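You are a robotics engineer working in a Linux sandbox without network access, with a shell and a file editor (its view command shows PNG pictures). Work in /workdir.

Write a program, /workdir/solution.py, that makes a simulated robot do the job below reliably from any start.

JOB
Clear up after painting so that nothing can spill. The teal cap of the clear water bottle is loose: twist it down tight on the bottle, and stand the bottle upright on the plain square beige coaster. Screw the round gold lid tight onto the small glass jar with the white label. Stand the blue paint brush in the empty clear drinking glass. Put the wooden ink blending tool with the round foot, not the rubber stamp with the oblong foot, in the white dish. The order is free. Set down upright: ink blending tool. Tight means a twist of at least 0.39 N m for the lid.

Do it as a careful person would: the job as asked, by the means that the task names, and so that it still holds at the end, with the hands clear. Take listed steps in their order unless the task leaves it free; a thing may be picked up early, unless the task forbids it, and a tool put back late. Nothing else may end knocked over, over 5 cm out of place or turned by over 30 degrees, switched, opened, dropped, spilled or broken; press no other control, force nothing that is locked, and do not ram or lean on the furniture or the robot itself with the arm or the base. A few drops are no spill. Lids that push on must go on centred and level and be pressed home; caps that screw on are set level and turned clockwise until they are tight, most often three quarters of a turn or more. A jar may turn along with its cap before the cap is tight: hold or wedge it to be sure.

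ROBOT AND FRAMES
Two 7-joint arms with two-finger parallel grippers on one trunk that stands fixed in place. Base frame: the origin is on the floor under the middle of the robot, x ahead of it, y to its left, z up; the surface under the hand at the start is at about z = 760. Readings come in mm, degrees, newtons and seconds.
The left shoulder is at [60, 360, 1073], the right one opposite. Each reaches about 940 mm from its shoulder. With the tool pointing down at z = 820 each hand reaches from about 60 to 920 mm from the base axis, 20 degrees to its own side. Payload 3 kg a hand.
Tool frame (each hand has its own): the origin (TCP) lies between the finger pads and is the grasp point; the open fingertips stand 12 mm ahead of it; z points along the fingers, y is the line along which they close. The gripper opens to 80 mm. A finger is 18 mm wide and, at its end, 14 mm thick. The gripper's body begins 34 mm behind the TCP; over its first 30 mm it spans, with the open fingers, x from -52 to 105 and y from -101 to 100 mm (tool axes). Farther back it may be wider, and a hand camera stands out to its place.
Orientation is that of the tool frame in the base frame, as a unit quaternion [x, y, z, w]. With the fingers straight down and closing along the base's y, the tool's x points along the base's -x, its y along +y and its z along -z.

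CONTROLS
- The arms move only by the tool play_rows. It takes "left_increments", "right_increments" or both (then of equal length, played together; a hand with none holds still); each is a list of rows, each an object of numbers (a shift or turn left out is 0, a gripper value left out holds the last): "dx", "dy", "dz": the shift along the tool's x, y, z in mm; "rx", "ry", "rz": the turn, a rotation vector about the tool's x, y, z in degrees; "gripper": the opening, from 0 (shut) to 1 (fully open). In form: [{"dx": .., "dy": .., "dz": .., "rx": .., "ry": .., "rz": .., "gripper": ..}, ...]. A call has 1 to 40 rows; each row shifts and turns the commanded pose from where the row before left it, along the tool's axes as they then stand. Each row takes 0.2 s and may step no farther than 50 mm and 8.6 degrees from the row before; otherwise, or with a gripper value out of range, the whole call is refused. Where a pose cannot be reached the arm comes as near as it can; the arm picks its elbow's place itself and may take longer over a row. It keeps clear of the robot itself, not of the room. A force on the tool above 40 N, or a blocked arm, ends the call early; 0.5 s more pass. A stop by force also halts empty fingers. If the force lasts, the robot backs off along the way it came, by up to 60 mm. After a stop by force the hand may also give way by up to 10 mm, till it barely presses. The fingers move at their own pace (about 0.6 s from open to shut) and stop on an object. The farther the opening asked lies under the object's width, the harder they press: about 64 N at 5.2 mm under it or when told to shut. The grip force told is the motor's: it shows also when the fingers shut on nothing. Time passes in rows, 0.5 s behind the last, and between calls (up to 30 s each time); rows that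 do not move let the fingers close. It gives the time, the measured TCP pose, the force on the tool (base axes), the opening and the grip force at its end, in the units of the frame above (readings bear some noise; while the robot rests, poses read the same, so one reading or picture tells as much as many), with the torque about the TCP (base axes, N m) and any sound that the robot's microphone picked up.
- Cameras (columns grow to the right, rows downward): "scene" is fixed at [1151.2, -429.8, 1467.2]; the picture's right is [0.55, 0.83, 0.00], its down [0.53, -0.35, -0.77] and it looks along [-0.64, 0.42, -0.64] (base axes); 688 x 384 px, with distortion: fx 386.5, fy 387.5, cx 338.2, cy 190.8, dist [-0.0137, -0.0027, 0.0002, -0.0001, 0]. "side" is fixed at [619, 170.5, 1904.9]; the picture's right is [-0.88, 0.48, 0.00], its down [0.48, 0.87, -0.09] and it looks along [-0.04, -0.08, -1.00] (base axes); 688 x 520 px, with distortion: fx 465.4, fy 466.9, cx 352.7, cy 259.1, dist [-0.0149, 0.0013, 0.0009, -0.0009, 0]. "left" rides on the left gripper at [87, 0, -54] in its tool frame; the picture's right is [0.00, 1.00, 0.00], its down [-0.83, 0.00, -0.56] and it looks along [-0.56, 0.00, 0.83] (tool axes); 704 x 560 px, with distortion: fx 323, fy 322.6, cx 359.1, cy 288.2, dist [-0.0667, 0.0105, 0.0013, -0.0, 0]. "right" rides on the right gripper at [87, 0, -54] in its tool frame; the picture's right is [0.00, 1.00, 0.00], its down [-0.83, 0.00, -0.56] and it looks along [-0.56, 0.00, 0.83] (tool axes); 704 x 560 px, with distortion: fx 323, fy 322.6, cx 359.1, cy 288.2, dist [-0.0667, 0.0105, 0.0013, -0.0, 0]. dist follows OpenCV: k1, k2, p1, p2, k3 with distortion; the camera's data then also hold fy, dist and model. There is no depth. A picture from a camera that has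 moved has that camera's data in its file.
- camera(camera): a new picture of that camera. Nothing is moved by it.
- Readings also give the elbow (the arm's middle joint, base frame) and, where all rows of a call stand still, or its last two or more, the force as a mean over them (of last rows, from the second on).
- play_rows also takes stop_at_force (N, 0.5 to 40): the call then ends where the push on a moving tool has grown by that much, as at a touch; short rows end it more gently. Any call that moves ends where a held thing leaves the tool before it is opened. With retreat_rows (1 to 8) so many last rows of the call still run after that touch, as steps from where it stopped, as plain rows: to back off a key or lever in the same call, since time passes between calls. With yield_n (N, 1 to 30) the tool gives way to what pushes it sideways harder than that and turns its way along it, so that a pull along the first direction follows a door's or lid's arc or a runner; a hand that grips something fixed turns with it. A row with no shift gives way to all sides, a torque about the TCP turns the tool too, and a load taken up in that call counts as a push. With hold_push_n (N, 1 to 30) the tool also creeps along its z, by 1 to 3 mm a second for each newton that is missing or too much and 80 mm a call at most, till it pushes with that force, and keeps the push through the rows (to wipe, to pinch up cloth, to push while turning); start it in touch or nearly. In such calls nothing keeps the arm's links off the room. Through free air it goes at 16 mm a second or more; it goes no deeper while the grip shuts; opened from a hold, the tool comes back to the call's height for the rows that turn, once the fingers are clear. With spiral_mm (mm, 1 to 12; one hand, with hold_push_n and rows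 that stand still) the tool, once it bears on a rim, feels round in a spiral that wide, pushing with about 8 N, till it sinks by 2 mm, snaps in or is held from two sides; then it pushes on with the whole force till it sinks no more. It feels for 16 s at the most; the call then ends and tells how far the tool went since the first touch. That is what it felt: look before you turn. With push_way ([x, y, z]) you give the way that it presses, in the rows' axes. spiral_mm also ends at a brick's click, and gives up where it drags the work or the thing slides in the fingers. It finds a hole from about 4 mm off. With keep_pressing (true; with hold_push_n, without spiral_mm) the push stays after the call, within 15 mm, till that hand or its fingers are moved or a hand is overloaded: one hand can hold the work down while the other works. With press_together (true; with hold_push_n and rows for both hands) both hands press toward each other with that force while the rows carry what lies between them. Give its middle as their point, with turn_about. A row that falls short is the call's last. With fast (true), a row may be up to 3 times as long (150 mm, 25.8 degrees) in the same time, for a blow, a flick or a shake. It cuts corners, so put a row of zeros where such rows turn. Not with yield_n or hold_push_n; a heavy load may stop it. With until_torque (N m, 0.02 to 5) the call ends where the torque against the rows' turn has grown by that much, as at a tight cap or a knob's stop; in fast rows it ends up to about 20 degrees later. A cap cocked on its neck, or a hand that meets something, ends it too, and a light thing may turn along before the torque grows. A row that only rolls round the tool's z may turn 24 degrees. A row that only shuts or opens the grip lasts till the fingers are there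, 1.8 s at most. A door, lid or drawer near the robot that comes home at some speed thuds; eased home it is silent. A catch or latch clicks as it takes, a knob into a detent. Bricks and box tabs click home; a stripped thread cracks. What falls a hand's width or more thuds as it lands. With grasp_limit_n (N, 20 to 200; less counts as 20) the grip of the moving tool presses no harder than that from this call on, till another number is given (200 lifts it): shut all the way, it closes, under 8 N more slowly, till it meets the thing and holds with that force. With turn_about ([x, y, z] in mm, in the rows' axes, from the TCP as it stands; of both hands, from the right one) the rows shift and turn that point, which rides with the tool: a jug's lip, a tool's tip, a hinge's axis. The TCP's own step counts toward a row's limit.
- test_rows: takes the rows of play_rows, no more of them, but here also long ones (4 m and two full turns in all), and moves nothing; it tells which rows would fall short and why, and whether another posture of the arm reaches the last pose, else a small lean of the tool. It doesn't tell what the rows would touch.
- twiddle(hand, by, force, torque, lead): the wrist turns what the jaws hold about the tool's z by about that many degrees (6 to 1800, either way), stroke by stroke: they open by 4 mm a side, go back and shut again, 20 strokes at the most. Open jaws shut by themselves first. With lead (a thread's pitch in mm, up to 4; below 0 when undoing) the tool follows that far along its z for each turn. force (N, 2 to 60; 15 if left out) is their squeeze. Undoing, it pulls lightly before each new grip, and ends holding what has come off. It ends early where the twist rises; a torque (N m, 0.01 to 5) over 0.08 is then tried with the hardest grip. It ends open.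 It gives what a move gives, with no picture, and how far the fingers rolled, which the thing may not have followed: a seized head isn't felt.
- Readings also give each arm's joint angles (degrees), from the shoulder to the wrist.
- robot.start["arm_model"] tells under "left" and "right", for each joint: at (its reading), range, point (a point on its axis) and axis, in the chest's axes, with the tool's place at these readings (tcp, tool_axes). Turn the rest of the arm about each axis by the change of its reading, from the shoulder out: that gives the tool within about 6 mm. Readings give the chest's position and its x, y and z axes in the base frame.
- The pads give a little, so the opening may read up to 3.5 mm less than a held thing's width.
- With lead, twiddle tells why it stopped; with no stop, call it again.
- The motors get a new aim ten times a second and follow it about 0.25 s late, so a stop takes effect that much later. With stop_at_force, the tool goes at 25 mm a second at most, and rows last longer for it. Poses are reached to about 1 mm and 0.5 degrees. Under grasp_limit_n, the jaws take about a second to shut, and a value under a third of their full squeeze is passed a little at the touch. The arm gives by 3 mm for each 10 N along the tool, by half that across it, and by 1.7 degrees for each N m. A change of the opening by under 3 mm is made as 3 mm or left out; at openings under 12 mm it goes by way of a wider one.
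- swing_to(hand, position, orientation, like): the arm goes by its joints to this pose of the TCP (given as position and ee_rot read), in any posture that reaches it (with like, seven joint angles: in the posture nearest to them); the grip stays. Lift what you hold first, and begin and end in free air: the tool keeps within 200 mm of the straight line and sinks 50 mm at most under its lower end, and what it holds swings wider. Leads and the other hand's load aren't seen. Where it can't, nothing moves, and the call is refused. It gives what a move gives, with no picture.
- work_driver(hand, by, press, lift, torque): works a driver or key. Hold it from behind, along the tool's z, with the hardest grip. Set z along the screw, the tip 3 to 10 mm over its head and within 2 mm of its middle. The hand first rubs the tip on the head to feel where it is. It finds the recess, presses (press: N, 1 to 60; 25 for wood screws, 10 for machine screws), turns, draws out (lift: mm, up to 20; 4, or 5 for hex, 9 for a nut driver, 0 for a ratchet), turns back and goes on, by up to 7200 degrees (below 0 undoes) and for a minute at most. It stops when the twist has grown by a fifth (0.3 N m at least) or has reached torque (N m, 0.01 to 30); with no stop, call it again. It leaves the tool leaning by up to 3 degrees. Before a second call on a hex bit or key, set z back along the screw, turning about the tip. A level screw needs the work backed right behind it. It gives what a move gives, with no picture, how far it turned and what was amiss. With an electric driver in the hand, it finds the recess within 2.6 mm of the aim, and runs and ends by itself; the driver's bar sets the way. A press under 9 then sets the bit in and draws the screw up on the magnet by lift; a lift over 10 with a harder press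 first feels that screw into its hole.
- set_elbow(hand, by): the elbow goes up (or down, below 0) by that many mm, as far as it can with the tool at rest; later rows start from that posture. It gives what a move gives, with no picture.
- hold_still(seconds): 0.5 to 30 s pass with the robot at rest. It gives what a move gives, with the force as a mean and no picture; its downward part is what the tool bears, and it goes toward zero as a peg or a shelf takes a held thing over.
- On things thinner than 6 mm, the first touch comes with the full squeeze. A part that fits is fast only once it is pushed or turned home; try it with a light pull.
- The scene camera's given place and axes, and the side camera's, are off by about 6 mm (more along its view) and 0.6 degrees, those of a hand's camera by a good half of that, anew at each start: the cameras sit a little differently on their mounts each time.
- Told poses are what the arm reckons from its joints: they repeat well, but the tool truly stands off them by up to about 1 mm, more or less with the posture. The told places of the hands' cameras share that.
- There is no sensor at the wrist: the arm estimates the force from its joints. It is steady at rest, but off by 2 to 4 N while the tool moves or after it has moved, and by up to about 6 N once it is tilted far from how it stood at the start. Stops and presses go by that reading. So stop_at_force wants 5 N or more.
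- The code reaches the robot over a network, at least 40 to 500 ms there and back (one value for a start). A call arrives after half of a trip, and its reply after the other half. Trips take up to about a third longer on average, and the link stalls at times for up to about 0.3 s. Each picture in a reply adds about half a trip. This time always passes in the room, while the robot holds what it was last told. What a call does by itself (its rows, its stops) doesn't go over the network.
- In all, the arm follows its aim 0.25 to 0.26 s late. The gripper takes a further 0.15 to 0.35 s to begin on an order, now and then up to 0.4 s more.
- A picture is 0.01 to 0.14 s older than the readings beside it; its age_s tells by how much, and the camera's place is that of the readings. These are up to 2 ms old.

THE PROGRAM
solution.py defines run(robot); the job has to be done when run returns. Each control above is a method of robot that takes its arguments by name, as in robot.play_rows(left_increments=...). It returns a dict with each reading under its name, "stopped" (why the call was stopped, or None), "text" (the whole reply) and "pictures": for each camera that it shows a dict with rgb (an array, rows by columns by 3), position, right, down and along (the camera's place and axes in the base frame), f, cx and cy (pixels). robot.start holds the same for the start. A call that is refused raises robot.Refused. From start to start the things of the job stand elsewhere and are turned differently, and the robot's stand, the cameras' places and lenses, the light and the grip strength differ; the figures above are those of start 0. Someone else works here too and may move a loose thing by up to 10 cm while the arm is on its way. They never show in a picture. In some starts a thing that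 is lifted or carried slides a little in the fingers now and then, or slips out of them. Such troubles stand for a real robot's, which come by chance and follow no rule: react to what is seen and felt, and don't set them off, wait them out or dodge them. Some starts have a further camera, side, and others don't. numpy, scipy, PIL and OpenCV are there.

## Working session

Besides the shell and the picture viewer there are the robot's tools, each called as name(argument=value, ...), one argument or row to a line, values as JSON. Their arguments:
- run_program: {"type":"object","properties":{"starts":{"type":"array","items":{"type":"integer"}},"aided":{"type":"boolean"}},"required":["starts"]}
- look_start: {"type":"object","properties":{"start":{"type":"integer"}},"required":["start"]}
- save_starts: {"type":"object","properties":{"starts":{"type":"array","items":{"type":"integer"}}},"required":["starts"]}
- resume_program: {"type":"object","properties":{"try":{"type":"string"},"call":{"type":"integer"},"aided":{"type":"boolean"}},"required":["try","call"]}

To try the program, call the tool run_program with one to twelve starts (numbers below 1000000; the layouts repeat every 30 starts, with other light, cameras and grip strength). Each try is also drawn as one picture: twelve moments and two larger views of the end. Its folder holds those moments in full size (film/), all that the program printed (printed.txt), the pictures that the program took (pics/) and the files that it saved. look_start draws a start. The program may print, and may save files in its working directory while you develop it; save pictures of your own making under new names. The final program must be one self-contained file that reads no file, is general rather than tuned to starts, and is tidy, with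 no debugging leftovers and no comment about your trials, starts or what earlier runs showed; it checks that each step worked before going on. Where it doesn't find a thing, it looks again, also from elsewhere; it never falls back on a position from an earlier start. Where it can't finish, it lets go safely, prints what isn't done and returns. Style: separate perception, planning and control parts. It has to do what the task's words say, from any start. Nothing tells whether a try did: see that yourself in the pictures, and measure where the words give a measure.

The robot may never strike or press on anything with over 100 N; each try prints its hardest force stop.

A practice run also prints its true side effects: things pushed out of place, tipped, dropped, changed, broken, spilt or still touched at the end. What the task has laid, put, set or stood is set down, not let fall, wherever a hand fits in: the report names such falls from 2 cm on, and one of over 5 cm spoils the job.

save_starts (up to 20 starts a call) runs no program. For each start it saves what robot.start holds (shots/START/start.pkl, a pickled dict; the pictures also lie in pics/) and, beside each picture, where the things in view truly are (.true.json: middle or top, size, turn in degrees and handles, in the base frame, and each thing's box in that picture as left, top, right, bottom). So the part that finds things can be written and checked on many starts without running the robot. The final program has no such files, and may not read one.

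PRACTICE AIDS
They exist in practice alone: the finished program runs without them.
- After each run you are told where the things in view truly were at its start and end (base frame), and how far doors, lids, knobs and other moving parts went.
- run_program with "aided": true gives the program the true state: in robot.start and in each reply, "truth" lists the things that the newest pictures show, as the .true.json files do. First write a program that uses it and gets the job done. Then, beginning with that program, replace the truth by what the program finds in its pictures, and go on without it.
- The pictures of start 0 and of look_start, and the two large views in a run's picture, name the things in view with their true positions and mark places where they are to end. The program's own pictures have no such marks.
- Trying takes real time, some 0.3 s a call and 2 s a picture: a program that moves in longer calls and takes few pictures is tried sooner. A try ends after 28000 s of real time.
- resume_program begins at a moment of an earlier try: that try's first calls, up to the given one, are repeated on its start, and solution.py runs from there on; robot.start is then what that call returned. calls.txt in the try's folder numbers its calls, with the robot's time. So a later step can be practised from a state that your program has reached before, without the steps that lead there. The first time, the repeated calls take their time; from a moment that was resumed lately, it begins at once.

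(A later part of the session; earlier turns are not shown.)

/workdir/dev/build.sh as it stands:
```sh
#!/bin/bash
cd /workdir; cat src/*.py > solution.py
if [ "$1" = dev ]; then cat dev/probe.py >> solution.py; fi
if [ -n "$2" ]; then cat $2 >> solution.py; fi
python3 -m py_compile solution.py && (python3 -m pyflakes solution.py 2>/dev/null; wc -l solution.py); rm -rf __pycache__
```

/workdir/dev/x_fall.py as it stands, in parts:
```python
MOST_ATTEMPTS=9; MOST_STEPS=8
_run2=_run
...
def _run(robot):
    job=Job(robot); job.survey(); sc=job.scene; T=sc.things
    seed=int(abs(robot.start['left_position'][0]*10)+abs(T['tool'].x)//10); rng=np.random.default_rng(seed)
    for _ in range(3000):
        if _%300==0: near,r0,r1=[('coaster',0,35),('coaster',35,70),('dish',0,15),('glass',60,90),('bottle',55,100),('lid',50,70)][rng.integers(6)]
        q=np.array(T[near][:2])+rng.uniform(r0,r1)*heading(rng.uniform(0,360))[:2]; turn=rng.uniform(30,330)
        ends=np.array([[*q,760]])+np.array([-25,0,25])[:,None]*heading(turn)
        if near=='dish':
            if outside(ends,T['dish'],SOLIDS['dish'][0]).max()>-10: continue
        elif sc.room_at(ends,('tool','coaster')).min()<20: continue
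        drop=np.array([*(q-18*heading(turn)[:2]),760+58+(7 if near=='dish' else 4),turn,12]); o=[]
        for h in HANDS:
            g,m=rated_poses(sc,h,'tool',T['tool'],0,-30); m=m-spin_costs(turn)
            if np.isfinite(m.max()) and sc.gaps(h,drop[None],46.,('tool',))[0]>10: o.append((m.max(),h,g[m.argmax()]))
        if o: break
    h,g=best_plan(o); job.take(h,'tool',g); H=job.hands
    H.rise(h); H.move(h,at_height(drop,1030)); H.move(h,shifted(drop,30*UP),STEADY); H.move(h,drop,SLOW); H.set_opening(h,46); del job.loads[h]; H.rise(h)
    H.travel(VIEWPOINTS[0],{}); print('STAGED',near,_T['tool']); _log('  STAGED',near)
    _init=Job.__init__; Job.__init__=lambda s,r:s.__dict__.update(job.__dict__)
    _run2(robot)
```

resume_program(
  try="047_start7",
  call=75,
  aided=true,
)

```text
start 7: the program ran to its end; ended at 284 s after 42 calls; force stops 0; side effects: none; picture: runs/048_start7/film.png
truly, at the start (base frame, mm): water bottle middle [530.0, 82.0, 844.0], turned -173.0 degrees; chipboard blank middle [483.0, 318.0, 762.0], turned -57.0 degrees; clip jar middle [583.0, -26.0, 804.0], turned -151.0 degrees; paint brush middle [555.0, -300.0, 764.0], turned -55.0 degrees; water jar top [653.0, 225.0, 769.0], turned -102.0 degrees; ink blending tool middle [423.0, 13.0, 795.0], turned -12.0 degrees; sponge dish middle [506.0, 489.0, 776.0], turned -40.0 degrees; brush water glass middle [653.0, 225.0, 810.0], turned -102.0 degrees; sponge middle [695.0, 445.0, 776.0]; lid middle [530.0, 82.0, 926.0], turned -173.0 degrees; lid middle [520.0, -170.0, 767.0], turned -90.0 degrees; ink pad lid middle [740.0, 270.0, 776.0], turned -90.0 degrees; ink pad middle [740.0, 270.0, 768.0], turned -90.0 degrees; label print button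 middle [812.0, 540.0, 822.0], slid to -0.0 (shut 0.0, open 2.0); ink pad lid middle [740.0, 160.0, 776.0], turned -90.0 degrees; ink pad middle [740.0, 160.0, 768.0], turned -90.0 degrees
truly, at the end (base frame, mm): water bottle middle [530.0, 82.0, 844.0], turned -173.0 degrees; chipboard blank middle [483.0, 318.0, 762.0], turned -57.0 degrees; clip jar middle [583.0, -26.0, 804.0], turned -151.0 degrees; paint brush middle [555.0, -300.0, 764.0], turned -55.0 degrees; water jar top [653.0, 225.0, 769.0], turned -102.0 degrees; ink blending tool middle [505.0, 490.0, 799.0], turned -72.0 degrees; sponge dish middle [506.0, 489.0, 776.0], turned -40.0 degrees; lid middle [530.0, 82.0, 926.0], turned -173.0 degrees; sponge middle [695.0, 445.0, 776.0]; label print button middle [812.0, 540.0, 822.0], slid to -0.0 (shut 0.0, open 2.0); rubber stamp middle [740.0, 60.0, 792.0], turned -90.0 degrees; lid middle [520.0, -170.0, 767.0], turned -90.0 degrees; brush water glass middle [653.0, 225.0, 810.0], turned -102.0 degrees; label printer middle [818.0, 540.0, 790.0], turned -90.0 degrees; chipboard divider middle [815.0, -84.0, 761.0], turned -88.0 degrees; ink pad lid middle [740.0, 270.0, 776.0], turned -90.0 degrees
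truly, parts that move: label print button slides from 0 (shut) to 2 (open) mm: -0 at the start, -0 to -0 on the way, -0 at the end; spray bottle trigger turns from 0 (shut) to 20 (open) degrees: -0 at the start, -0 to -0 on the way, -0 at the end; stapler arm turns from 0 (shut) to 9 (open) degrees: -0 at the start, -0 to -0 on the way, -0 at the end; hutch drawer slides from 0 (shut) to 164 (open) mm: 0 at the start, 0 to 0 on the way, 0 at the end
Looking again, because a pose was not reached.
The job is done.
```

```bash
cd /workdir && while [ $(wc -l < /tmp/b1.txt) -lt 70 ] && [ $SECONDS -lt 560 ]; do sleep 10; done; wc -l /tmp/b1.txt; sort -k2 -n /tmp/b1.txt | head -4; echo; sort -k4 -n -r /tmp/b1.txt | head -6; sed -i "s/('dish',0,15),/('jar',55,100),('bottle',55,120),/; s/rng.integers(6)/rng.integers(7)/; s/MOST_STEPS=8/MOST_STEPS=7/" dev/x_fall.py; dev/build.sh dev dev/x_fall.py
```

```text
68 /tmp/b1.txt
1000 0.74 0.24 0.29 tool
1090 0.76 0.25 0.27 tool
253 0.77 0.24 0.28 tool
258 0.77 0.30 0.33 glass

238 0.88 0.39 0.42 dish
1048 0.87 0.38 0.41 dish
262 0.87 0.30 0.40 tool
234 0.85 0.36 0.40 tool
268 0.87 0.37 0.39 dish
264 0.82 0.33 0.39 dish
1873 solution.py
```

run_program(
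  starts=[2,4,10,13,17,22,25],
  aided=true,
)

```text
start 2: the program ran to its end; ended at 279 s after 110 calls; force stops 0; side effects: none; picture: runs/049_start2/film.png
truly, at the start (base frame, mm): water bottle middle [676.0, -165.0, 844.0], turned 106.0 degrees; chipboard blank middle [494.0, 129.0, 762.0], turned 119.0 degrees; clip jar middle [547.0, -2.0, 804.0], turned -123.0 degrees; paint brush middle [651.0, -356.0, 764.0], turned -47.0 degrees; water jar top [602.0, 123.0, 769.0], turned -74.0 degrees; ink blending tool middle [513.0, -213.0, 795.0], turned 2.0 degrees; sponge dish middle [552.0, 339.0, 776.0], turned 65.0 degrees; lid middle [676.0, -165.0, 926.0], turned 106.0 degrees; lid middle [570.0, -220.0, 767.0], turned -90.0 degrees; brush water glass middle [602.0, 123.0, 810.0], turned -74.0 degrees; ink pad lid middle [790.0, 220.0, 776.0], turned -90.0 degrees; ink pad lid middle [790.0, 110.0, 776.0], turned -90.0 degrees; ink pad middle [790.0, 220.0, 768.0], turned -90.0 degrees; ink pad middle [790.0, 110.0, 768.0], turned -90.0 degrees; rubber stamp middle [790.0, 10.0, 792.0], turned -90.0 degrees; sponge middle [745.0, 395.0, 776.0]
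truly, at the end (base frame, mm): water bottle middle [676.0, -165.0, 844.0], turned 106.0 degrees; chipboard blank middle [494.0, 129.0, 762.0], turned 119.0 degrees; clip jar middle [547.0, -2.0, 804.0], turned -123.0 degrees; paint brush middle [651.0, -356.0, 764.0], turned -47.0 degrees; water jar top [602.0, 123.0, 769.0], turned -74.0 degrees; ink blending tool middle [551.0, 339.0, 799.0], turned -171.0 degrees; sponge dish middle [552.0, 339.0, 776.0], turned 65.0 degrees; lid middle [676.0, -165.0, 926.0], turned 106.0 degrees; brush water glass middle [602.0, 123.0, 810.0], turned -74.0 degrees; sponge middle [745.0, 395.0, 776.0]; label print button middle [862.0, 490.0, 822.0], slid to -0.0 (shut 0.0, open 2.0); rubber stamp middle [790.0, 10.0, 792.0], turned -90.0 degrees; lid middle [570.0, -220.0, 767.0], turned -90.0 degrees; ink pad lid middle [790.0, 110.0, 776.0], turned -90.0 degrees; ink pad middle [790.0, 110.0, 768.0], turned -90.0 degrees; label printer middle [868.0, 490.0, 790.0], turned -90.0 degrees
truly, parts that move: label print button slides from 0 (shut) to 2 (open) mm: -0 at the start, -0 to -0 on the way, -0 at the end; top desk drawer slides from 0 (shut) to 400 (open) mm: 0 at the start, 0 to 0 on the way, 0 at the end
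STAGED glass (499.0, 237.0, 774.0, 160.0, 98)
Looking again, because the tool had fallen over.
Looking again, because the tool had fallen over.
The job is done.

start 4: the program ran to its end; ended at 260 s after 107 calls; force stops 0; side effects: none; picture: runs/049_start4/film.png
truly, at the start (base frame, mm): water bottle middle [654.0, -42.0, 844.0], turned -141.0 degrees; chipboard blank middle [502.0, 154.0, 762.0], turned 122.0 degrees; clip jar middle [667.0, 93.0, 804.0], turned 146.0 degrees; paint brush middle [681.0, -399.0, 764.0], turned -106.0 degrees; water jar top [669.0, 234.0, 769.0], turned -144.0 degrees; ink blending tool middle [571.0, -63.0, 795.0], turned 145.0 degrees; sponge dish middle [516.0, 395.0, 776.0], turned 58.0 degrees; lid middle [654.0, -42.0, 926.0], turned -141.0 degrees; brush water glass middle [669.0, 234.0, 810.0], turned -144.0 degrees; lid middle [570.0, -220.0, 767.0], turned -90.0 degrees; sponge middle [745.0, 395.0, 776.0]; ink pad lid middle [790.0, 220.0, 776.0], turned -90.0 degrees; ink pad middle [790.0, 220.0, 768.0], turned -90.0 degrees; label print button middle [862.0, 490.0, 822.0], slid to -0.0 (shut 0.0, open 2.0); ink pad lid middle [790.0, 110.0, 776.0], turned -90.0 degrees; ink pad middle [790.0, 110.0, 768.0], turned -90.0 degrees
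truly, at the end (base frame, mm): water bottle middle [654.0, -42.0, 844.0], turned -141.0 degrees; chipboard blank middle [502.0, 154.0, 762.0], turned 122.0 degrees; clip jar middle [667.0, 93.0, 804.0], turned 146.0 degrees; paint brush middle [681.0, -399.0, 764.0], turned -106.0 degrees; water jar top [669.0, 234.0, 769.0], turned -144.0 degrees; ink blending tool middle [515.0, 395.0, 799.0], turned -9.0 degrees; sponge dish middle [516.0, 395.0, 776.0], turned 58.0 degrees; lid middle [654.0, -42.0, 926.0], turned -141.0 degrees; sponge middle [745.0, 395.0, 776.0]; label print button middle [862.0, 490.0, 822.0], slid to -0.0 (shut 0.0, open 2.0); rubber stamp middle [790.0, 10.0, 792.0], turned -90.0 degrees; brush water glass middle [669.0, 234.0, 810.0], turned -144.0 degrees; lid middle [570.0, -220.0, 767.0], turned -90.0 degrees; ink pad lid middle [790.0, 110.0, 776.0], turned -90.0 degrees; ink pad middle [790.0, 110.0, 768.0], turned -90.0 degrees; label printer middle [868.0, 490.0, 790.0], turned -90.0 degrees
truly, parts that move: label print button slides from 0 (shut) to 2 (open) mm: -0 at the start, -0 to -0 on the way, -0 at the end; top desk drawer slides from 0 (shut) to 400 (open) mm: 0 at the start, 0 to 0 on the way, 0 at the end
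STAGED lid (645.0, -187.0, 774.0, 167.0, 98)
Looking again, because the tool had fallen over.
Looking again, because the tool had fallen over.
The job is done.

start 10: the program ran to its end; ended at 215 s after 84 calls; force stops 0; side effects: none; picture: runs/049_start10/film.png
truly, at the start (base frame, mm): water bottle middle [611.0, 36.0, 844.0], turned -141.0 degrees; chipboard blank middle [498.0, 118.0, 762.0], turned 94.0 degrees; clip jar middle [477.0, -56.0, 804.0], turned 7.0 degrees; paint brush middle [664.0, -266.0, 764.0], turned -30.0 degrees; water jar top [576.0, 276.0, 769.0], turned -151.0 degrees; ink blending tool middle [710.0, -28.0, 795.0], turned -46.0 degrees; sponge dish middle [597.0, 522.0, 776.0], turned 178.0 degrees; lid middle [611.0, 36.0, 926.0], turned -141.0 degrees; brush water glass middle [576.0, 276.0, 810.0], turned -151.0 degrees; lid middle [570.0, -170.0, 767.0], turned -90.0 degrees; sponge middle [745.0, 445.0, 776.0]; ink pad lid middle [790.0, 270.0, 776.0], turned -90.0 degrees
truly, at the end (base frame, mm): water bottle middle [611.0, 36.0, 844.0], turned -141.0 degrees; chipboard blank middle [498.0, 118.0, 762.0], turned 94.0 degrees; clip jar middle [477.0, -56.0, 804.0], turned 7.0 degrees; paint brush middle [664.0, -266.0, 764.0], turned -30.0 degrees; water jar top [576.0, 276.0, 769.0], turned -151.0 degrees; ink blending tool middle [597.0, 521.0, 799.0], turned 92.0 degrees; sponge dish middle [597.0, 522.0, 776.0], turned 178.0 degrees; lid middle [611.0, 36.0, 926.0], turned -141.0 degrees; sponge middle [745.0, 445.0, 776.0]; brush water glass middle [576.0, 276.0, 810.0], turned -151.0 degrees; lid middle [570.0, -170.0, 767.0], turned -90.0 degrees; label print button middle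 [862.0, 540.0, 822.0], slid to -0.0 (shut 0.0, open 2.0); rubber stamp middle [790.0, 60.0, 792.0], turned -90.0 degrees; ink pad lid middle [790.0, 270.0, 776.0], turned -90.0 degrees; label printer middle [868.0, 540.0, 790.0], turned -90.0 degrees; ink pad lid middle [790.0, 160.0, 776.0], turned -90.0 degrees
truly, parts that move: label print button slides from 0 (shut) to 2 (open) mm: -0 at the start, -0 to -0 on the way, -0 at the end; stapler arm turns from 0 (shut) to 9 (open) degrees: -0 at the start, -0 to -0 on the way, -0 at the end; top desk drawer slides from 0 (shut) to 400 (open) mm: 0 at the start, 0 to 0 on the way, 0 at the end
STAGED coaster (489.0, 133.0, 778.0, 27.0, 98)
Looking again, because the tool had fallen over.
The job is done.

start 13: the program crashed; ended at 28 s after 14 calls; force stops 0; side effects: none; picture: runs/049_start13/film.png
truly, at the start (base frame, mm): water bottle middle [714.0, -182.0, 844.0], turned 7.0 degrees; chipboard blank middle [623.0, -62.0, 762.0], turned -52.0 degrees; clip jar middle [510.0, -36.0, 804.0], turned -157.0 degrees; paint brush middle [699.0, -384.0, 764.0], turned -33.0 degrees; water jar top [601.0, 42.0, 769.0], turned -2.0 degrees; ink blending tool middle [738.0, -42.0, 795.0], turned -63.0 degrees; sponge dish middle [546.0, 369.0, 776.0], turned 54.0 degrees; lid middle [714.0, -182.0, 926.0], turned 7.0 degrees; brush water glass middle [601.0, 42.0, 810.0], turned -2.0 degrees; lid middle [570.0, -270.0, 767.0], turned -90.0 degrees; ink pad lid middle [790.0, 170.0, 776.0], turned -90.0 degrees; ink pad middle [790.0, 170.0, 768.0], turned -90.0 degrees; ink pad lid middle [790.0, 60.0, 776.0], turned -90.0 degrees; ink pad middle [790.0, 60.0, 768.0], turned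 -90.0 degrees; sponge middle [745.0, 345.0, 776.0]; rubber stamp middle [790.0, -40.0, 792.0], turned -90.0 degrees
truly, at the end (base frame, mm): water bottle middle [714.0, -182.0, 844.0], turned 7.0 degrees; chipboard blank middle [623.0, -62.0, 762.0], turned -52.0 degrees; clip jar middle [510.0, -36.0, 804.0], turned -157.0 degrees; paint brush middle [699.0, -384.0, 764.0], turned -33.0 degrees; water jar top [601.0, 42.0, 769.0], turned -2.0 degrees; ink blending tool middle [738.0, -42.0, 795.0], turned -63.0 degrees; sponge dish middle [546.0, 369.0, 776.0], turned 54.0 degrees; rubber stamp middle [790.0, -40.0, 792.0], turned -90.0 degrees; lid middle [714.0, -182.0, 926.0], turned 7.0 degrees; ink pad lid middle [790.0, 60.0, 776.0], turned -90.0 degrees; ink pad middle [790.0, 60.0, 768.0], turned -90.0 degrees; brush water glass middle [601.0, 42.0, 810.0], turned -2.0 degrees; day planner pad middle [915.0, 0.0, 764.0], turned -90.0 degrees; chipboard divider middle [865.0, -184.0, 761.0], turned -88.0 degrees; ink pad lid middle [790.0, 170.0, 776.0], turned -90.0 degrees; ink pad middle [790.0, 170.0, 768.0], turned -90.0 degrees
truly, parts that move: label print button slides from 0 (shut) to 2 (open) mm: -0 at the start, -0 to -0 on the way, -0 at the end; spray bottle trigger turns from 0 (shut) to 20 (open) degrees: -0 at the start, -0 to -0 on the way, -0 at the end
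Traceback (most recent call last):
  File "solution.py", line 1848, in run
    _run(_Spy(robot))
    ~~~~^^^^^^^^^^^^^
  File "solution.py", line 1869, in _run
    h,g=best_plan(o); job.take(h,'tool',g); H=job.hands
                      ~~~~~~~~^^^^^^^^^^^^
  File "solution.py", line 1426, in take
    self.grasp(hand, name, grasp)
    ~~~~~~~~~~^^^^^^^^^^^^^^^^^^^
  File "solution.py", line 1421, in grasp
    grasp = shifted(grasp, self.hover(hand, name, grasp))
                           ~~~~~~~~~~^^^^^^^^^^^^^^^^^^^
  File "solution.py", line 1416, in hover
    raise Trouble(f"the {name} is not seen clearly where it was")
<run_path>.Trouble: the tool is not seen clearly where it was

start 17: the program ran to its end; ended at 197 s after 83 calls; force stops 0; side effects: none; picture: runs/049_start17/film.png
truly, at the start (base frame, mm): water bottle middle [666.0, 12.0, 844.0], turned -124.0 degrees; chipboard blank middle [604.0, 125.0, 762.0], turned 10.0 degrees; clip jar middle [666.0, -354.0, 804.0], turned 48.0 degrees; paint brush middle [603.0, -115.0, 764.0], turned 5.0 degrees; water jar top [493.0, 238.0, 769.0], turned 166.0 degrees; ink blending tool middle [557.0, -12.0, 795.0], turned -180.0 degrees; sponge dish middle [527.0, 392.0, 776.0], turned -108.0 degrees; lid middle [666.0, 12.0, 926.0], turned -124.0 degrees; brush water glass middle [493.0, 238.0, 810.0], turned 166.0 degrees; ink pad lid middle [790.0, 220.0, 776.0], turned -90.0 degrees; sponge middle [745.0, 395.0, 776.0]; ink pad middle [790.0, 220.0, 768.0], turned -90.0 degrees; lid middle [570.0, -220.0, 767.0], turned -90.0 degrees; ink pad lid middle [790.0, 110.0, 776.0], turned -90.0 degrees; ink pad middle [790.0, 110.0, 768.0], turned -90.0 degrees; label print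 button middle [862.0, 490.0, 822.0], slid to -0.0 (shut 0.0, open 2.0)
truly, at the end (base frame, mm): water bottle middle [666.0, 12.0, 844.0], turned -124.0 degrees; chipboard blank middle [604.0, 125.0, 762.0], turned 10.0 degrees; clip jar middle [666.0, -354.0, 804.0], turned 48.0 degrees; paint brush middle [603.0, -115.0, 764.0], turned 5.0 degrees; water jar top [493.0, 238.0, 769.0], turned 166.0 degrees; ink blending tool middle [526.0, 392.0, 799.0], turned -95.0 degrees; sponge dish middle [527.0, 392.0, 776.0], turned -108.0 degrees; lid middle [666.0, 12.0, 926.0], turned -124.0 degrees; sponge middle [745.0, 395.0, 776.0]; label print button middle [862.0, 490.0, 822.0], slid to -0.0 (shut 0.0, open 2.0); rubber stamp middle [790.0, 10.0, 792.0], turned -90.0 degrees; lid middle [570.0, -220.0, 767.0], turned -90.0 degrees; ink pad lid middle [790.0, 110.0, 776.0], turned -90.0 degrees; brush water glass middle [493.0, 238.0, 810.0], turned 166.0 degrees; ink pad middle [790.0, 110.0, 768.0], turned -90.0 degrees; label printer middle [868.0, 490.0, 790.0], turned -90.0 degrees
truly, parts that move: label print button slides from 0 (shut) to 2 (open) mm: -0 at the start, -0 to -0 on the way, -0 at the end; top desk drawer slides from 0 (shut) to 400 (open) mm: 0 at the start, 0 to 0 on the way, 0 at the end
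STAGED bottle (690.0, 129.0, 774.0, 120.0, 98)
Looking again, because the tool had fallen over.
The job is done.

start 22: the program ran to its end; ended at 224 s after 100 calls; force stops 0; side effects: dauber tipped; picture: runs/049_start22/film.png
truly, at the start (base frame, mm): water bottle middle [519.0, 54.0, 844.0], turned 87.0 degrees; chipboard blank middle [525.0, 152.0, 762.0], turned 93.0 degrees; clip jar middle [596.0, -148.0, 804.0], turned 5.0 degrees; paint brush middle [701.0, -69.0, 764.0], turned -100.0 degrees; water jar top [675.0, 202.0, 769.0], turned 141.0 degrees; ink blending tool middle [469.0, -215.0, 795.0], turned -177.0 degrees; sponge dish middle [515.0, 338.0, 776.0], turned 109.0 degrees; lid middle [519.0, 54.0, 926.0], turned 87.0 degrees; brush water glass middle [675.0, 202.0, 810.0], turned 141.0 degrees; ink pad lid middle [790.0, 220.0, 776.0], turned -90.0 degrees; ink pad middle [790.0, 220.0, 768.0], turned -90.0 degrees; ink pad lid middle [790.0, 110.0, 776.0], turned -90.0 degrees; lid middle [570.0, -220.0, 767.0], turned -90.0 degrees; ink pad middle [790.0, 110.0, 768.0], turned -90.0 degrees; sponge middle [745.0, 395.0, 776.0]; rubber stamp middle [790.0, 10.0, 792.0], turned -90.0 degrees
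truly, at the end (base frame, mm): water bottle middle [519.0, 54.0, 844.0], turned 87.0 degrees; chipboard blank middle [525.0, 152.0, 762.0], turned 93.0 degrees; clip jar middle [596.0, -148.0, 804.0], turned 5.0 degrees; paint brush middle [701.0, -69.0, 764.0], turned -100.0 degrees; water jar top [675.0, 202.0, 769.0], turned 141.0 degrees; ink blending tool middle [627.0, 254.0, 774.0], turned -147.0 degrees; sponge dish middle [515.0, 338.0, 776.0], turned 109.0 degrees; lid middle [519.0, 54.0, 926.0], turned 87.0 degrees; sponge middle [745.0, 395.0, 776.0]; label print button middle [862.0, 490.0, 822.0], slid to -0.0 (shut 0.0, open 2.0); rubber stamp middle [790.0, 10.0, 792.0], turned -90.0 degrees; lid middle [570.0, -220.0, 767.0], turned -90.0 degrees; brush water glass middle [675.0, 202.0, 810.0], turned 141.0 degrees; ink pad lid middle [790.0, 110.0, 776.0], turned -90.0 degrees; ink pad middle [790.0, 110.0, 768.0], turned -90.0 degrees; label printer middle [868.0, 490.0, 790.0], turned -90.0 degrees
truly, parts that move: label print button slides from 0 (shut) to 2 (open) mm: -0 at the start, -0 to -0 on the way, -0 at the end
STAGED coaster (627.0, 254.0, 774.0, -147.0, 98)
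Looking again, because no hand can stand the tool up.
Looking again, because no hand can stand the tool up.
Looking again, because no hand can stand the tool up.
Looking again, because no hand can stand the tool up.
Looking again, because no hand can stand the tool up.
Looking again, because no hand can stand the tool up.
Looking again, because no hand can stand the tool up.
Not done: the ink blending tool does not stand in the dish.

start 25: the program ran to its end; ended at 378 s after 227 calls; force stops 0; side effects: dauber tipped; dauber on the floor; picture: runs/049_start25/film.png
truly, at the start (base frame, mm): water bottle middle [688.0, -167.0, 844.0], turned -151.0 degrees; chipboard blank middle [485.0, 52.0, 762.0], turned -179.0 degrees; clip jar middle [571.0, -60.0, 804.0], turned 66.0 degrees; paint brush middle [643.0, -398.0, 764.0], turned 60.0 degrees; water jar top [639.0, 253.0, 769.0], turned -148.0 degrees; ink blending tool middle [649.0, 31.0, 795.0], turned -113.0 degrees; sponge dish middle [464.0, 283.0, 776.0], turned 103.0 degrees; lid middle [688.0, -167.0, 926.0], turned -151.0 degrees; brush water glass middle [639.0, 253.0, 810.0], turned -148.0 degrees; lid middle [520.0, -220.0, 767.0], turned -90.0 degrees; ink pad lid middle [740.0, 220.0, 776.0], turned -90.0 degrees; sponge middle [695.0, 395.0, 776.0]; ink pad middle [740.0, 220.0, 768.0], turned -90.0 degrees; ink pad lid middle [740.0, 110.0, 776.0], turned -90.0 degrees; ink pad middle [740.0, 110.0, 768.0], turned -90.0 degrees
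truly, at the end (base frame, mm): water bottle middle [688.0, -167.0, 844.0], turned -151.0 degrees; chipboard blank middle [485.0, 52.0, 762.0], turned -179.0 degrees; clip jar middle [571.0, -60.0, 804.0], turned 66.0 degrees; paint brush middle [643.0, -398.0, 764.0], turned 60.0 degrees; water jar top [639.0, 253.0, 769.0], turned -148.0 degrees; ink blending tool middle [527.0, 144.0, 14.0], turned 86.0 degrees; sponge dish middle [464.0, 283.0, 776.0], turned 103.0 degrees; lid middle [688.0, -167.0, 926.0], turned -151.0 degrees; label print button middle [812.0, 490.0, 822.0], slid to -0.0 (shut 0.0, open 2.0); spray bottle trigger middle [975.0, 526.0, 985.0], turned to -0.0 degrees (shut 0.0, open 20.0); rubber stamp middle [740.0, 10.0, 792.0], turned -90.0 degrees; label printer middle [818.0, 490.0, 790.0], turned -90.0 degrees; sponge middle [695.0, 395.0, 776.0]; ink pad lid middle [740.0, 110.0, 776.0], turned -90.0 degrees; chipboard divider middle [815.0, -134.0, 761.0], turned -88.0 degrees; ink pad middle [740.0, 110.0, 768.0], turned -90.0 degrees
truly, parts that move: label print button slides from 0 (shut) to 2 (open) mm: -0 at the start, -0 to -0 on the way, -0 at the end; spray bottle trigger turns from 0 (shut) to 20 (open) degrees: -0 at the start, -0 to -0 on the way, -0 at the end
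STAGED coaster (527.0, 144.0, 14.0, 86.0, 98)
Looking again, because the tool is not found.
Looking again, because the tool is not found.
Looking again, because the tool is not found.
Looking again, because the tool is not found.
Looking again, because the tool is not found.
Looking again, because the tool is not found.
Looking again, because the tool is not found.
Not done: the ink blending tool does not stand in the dish.
```

```bash
cd /workdir && dev/build.sh && cp solution.py dev/solution_v050.py && awk 'length>120' solution.py | wc -l; grep -n "open(\|PROBE\|truth\|_log" solution.py
```

```text
1788 solution.py
0
```

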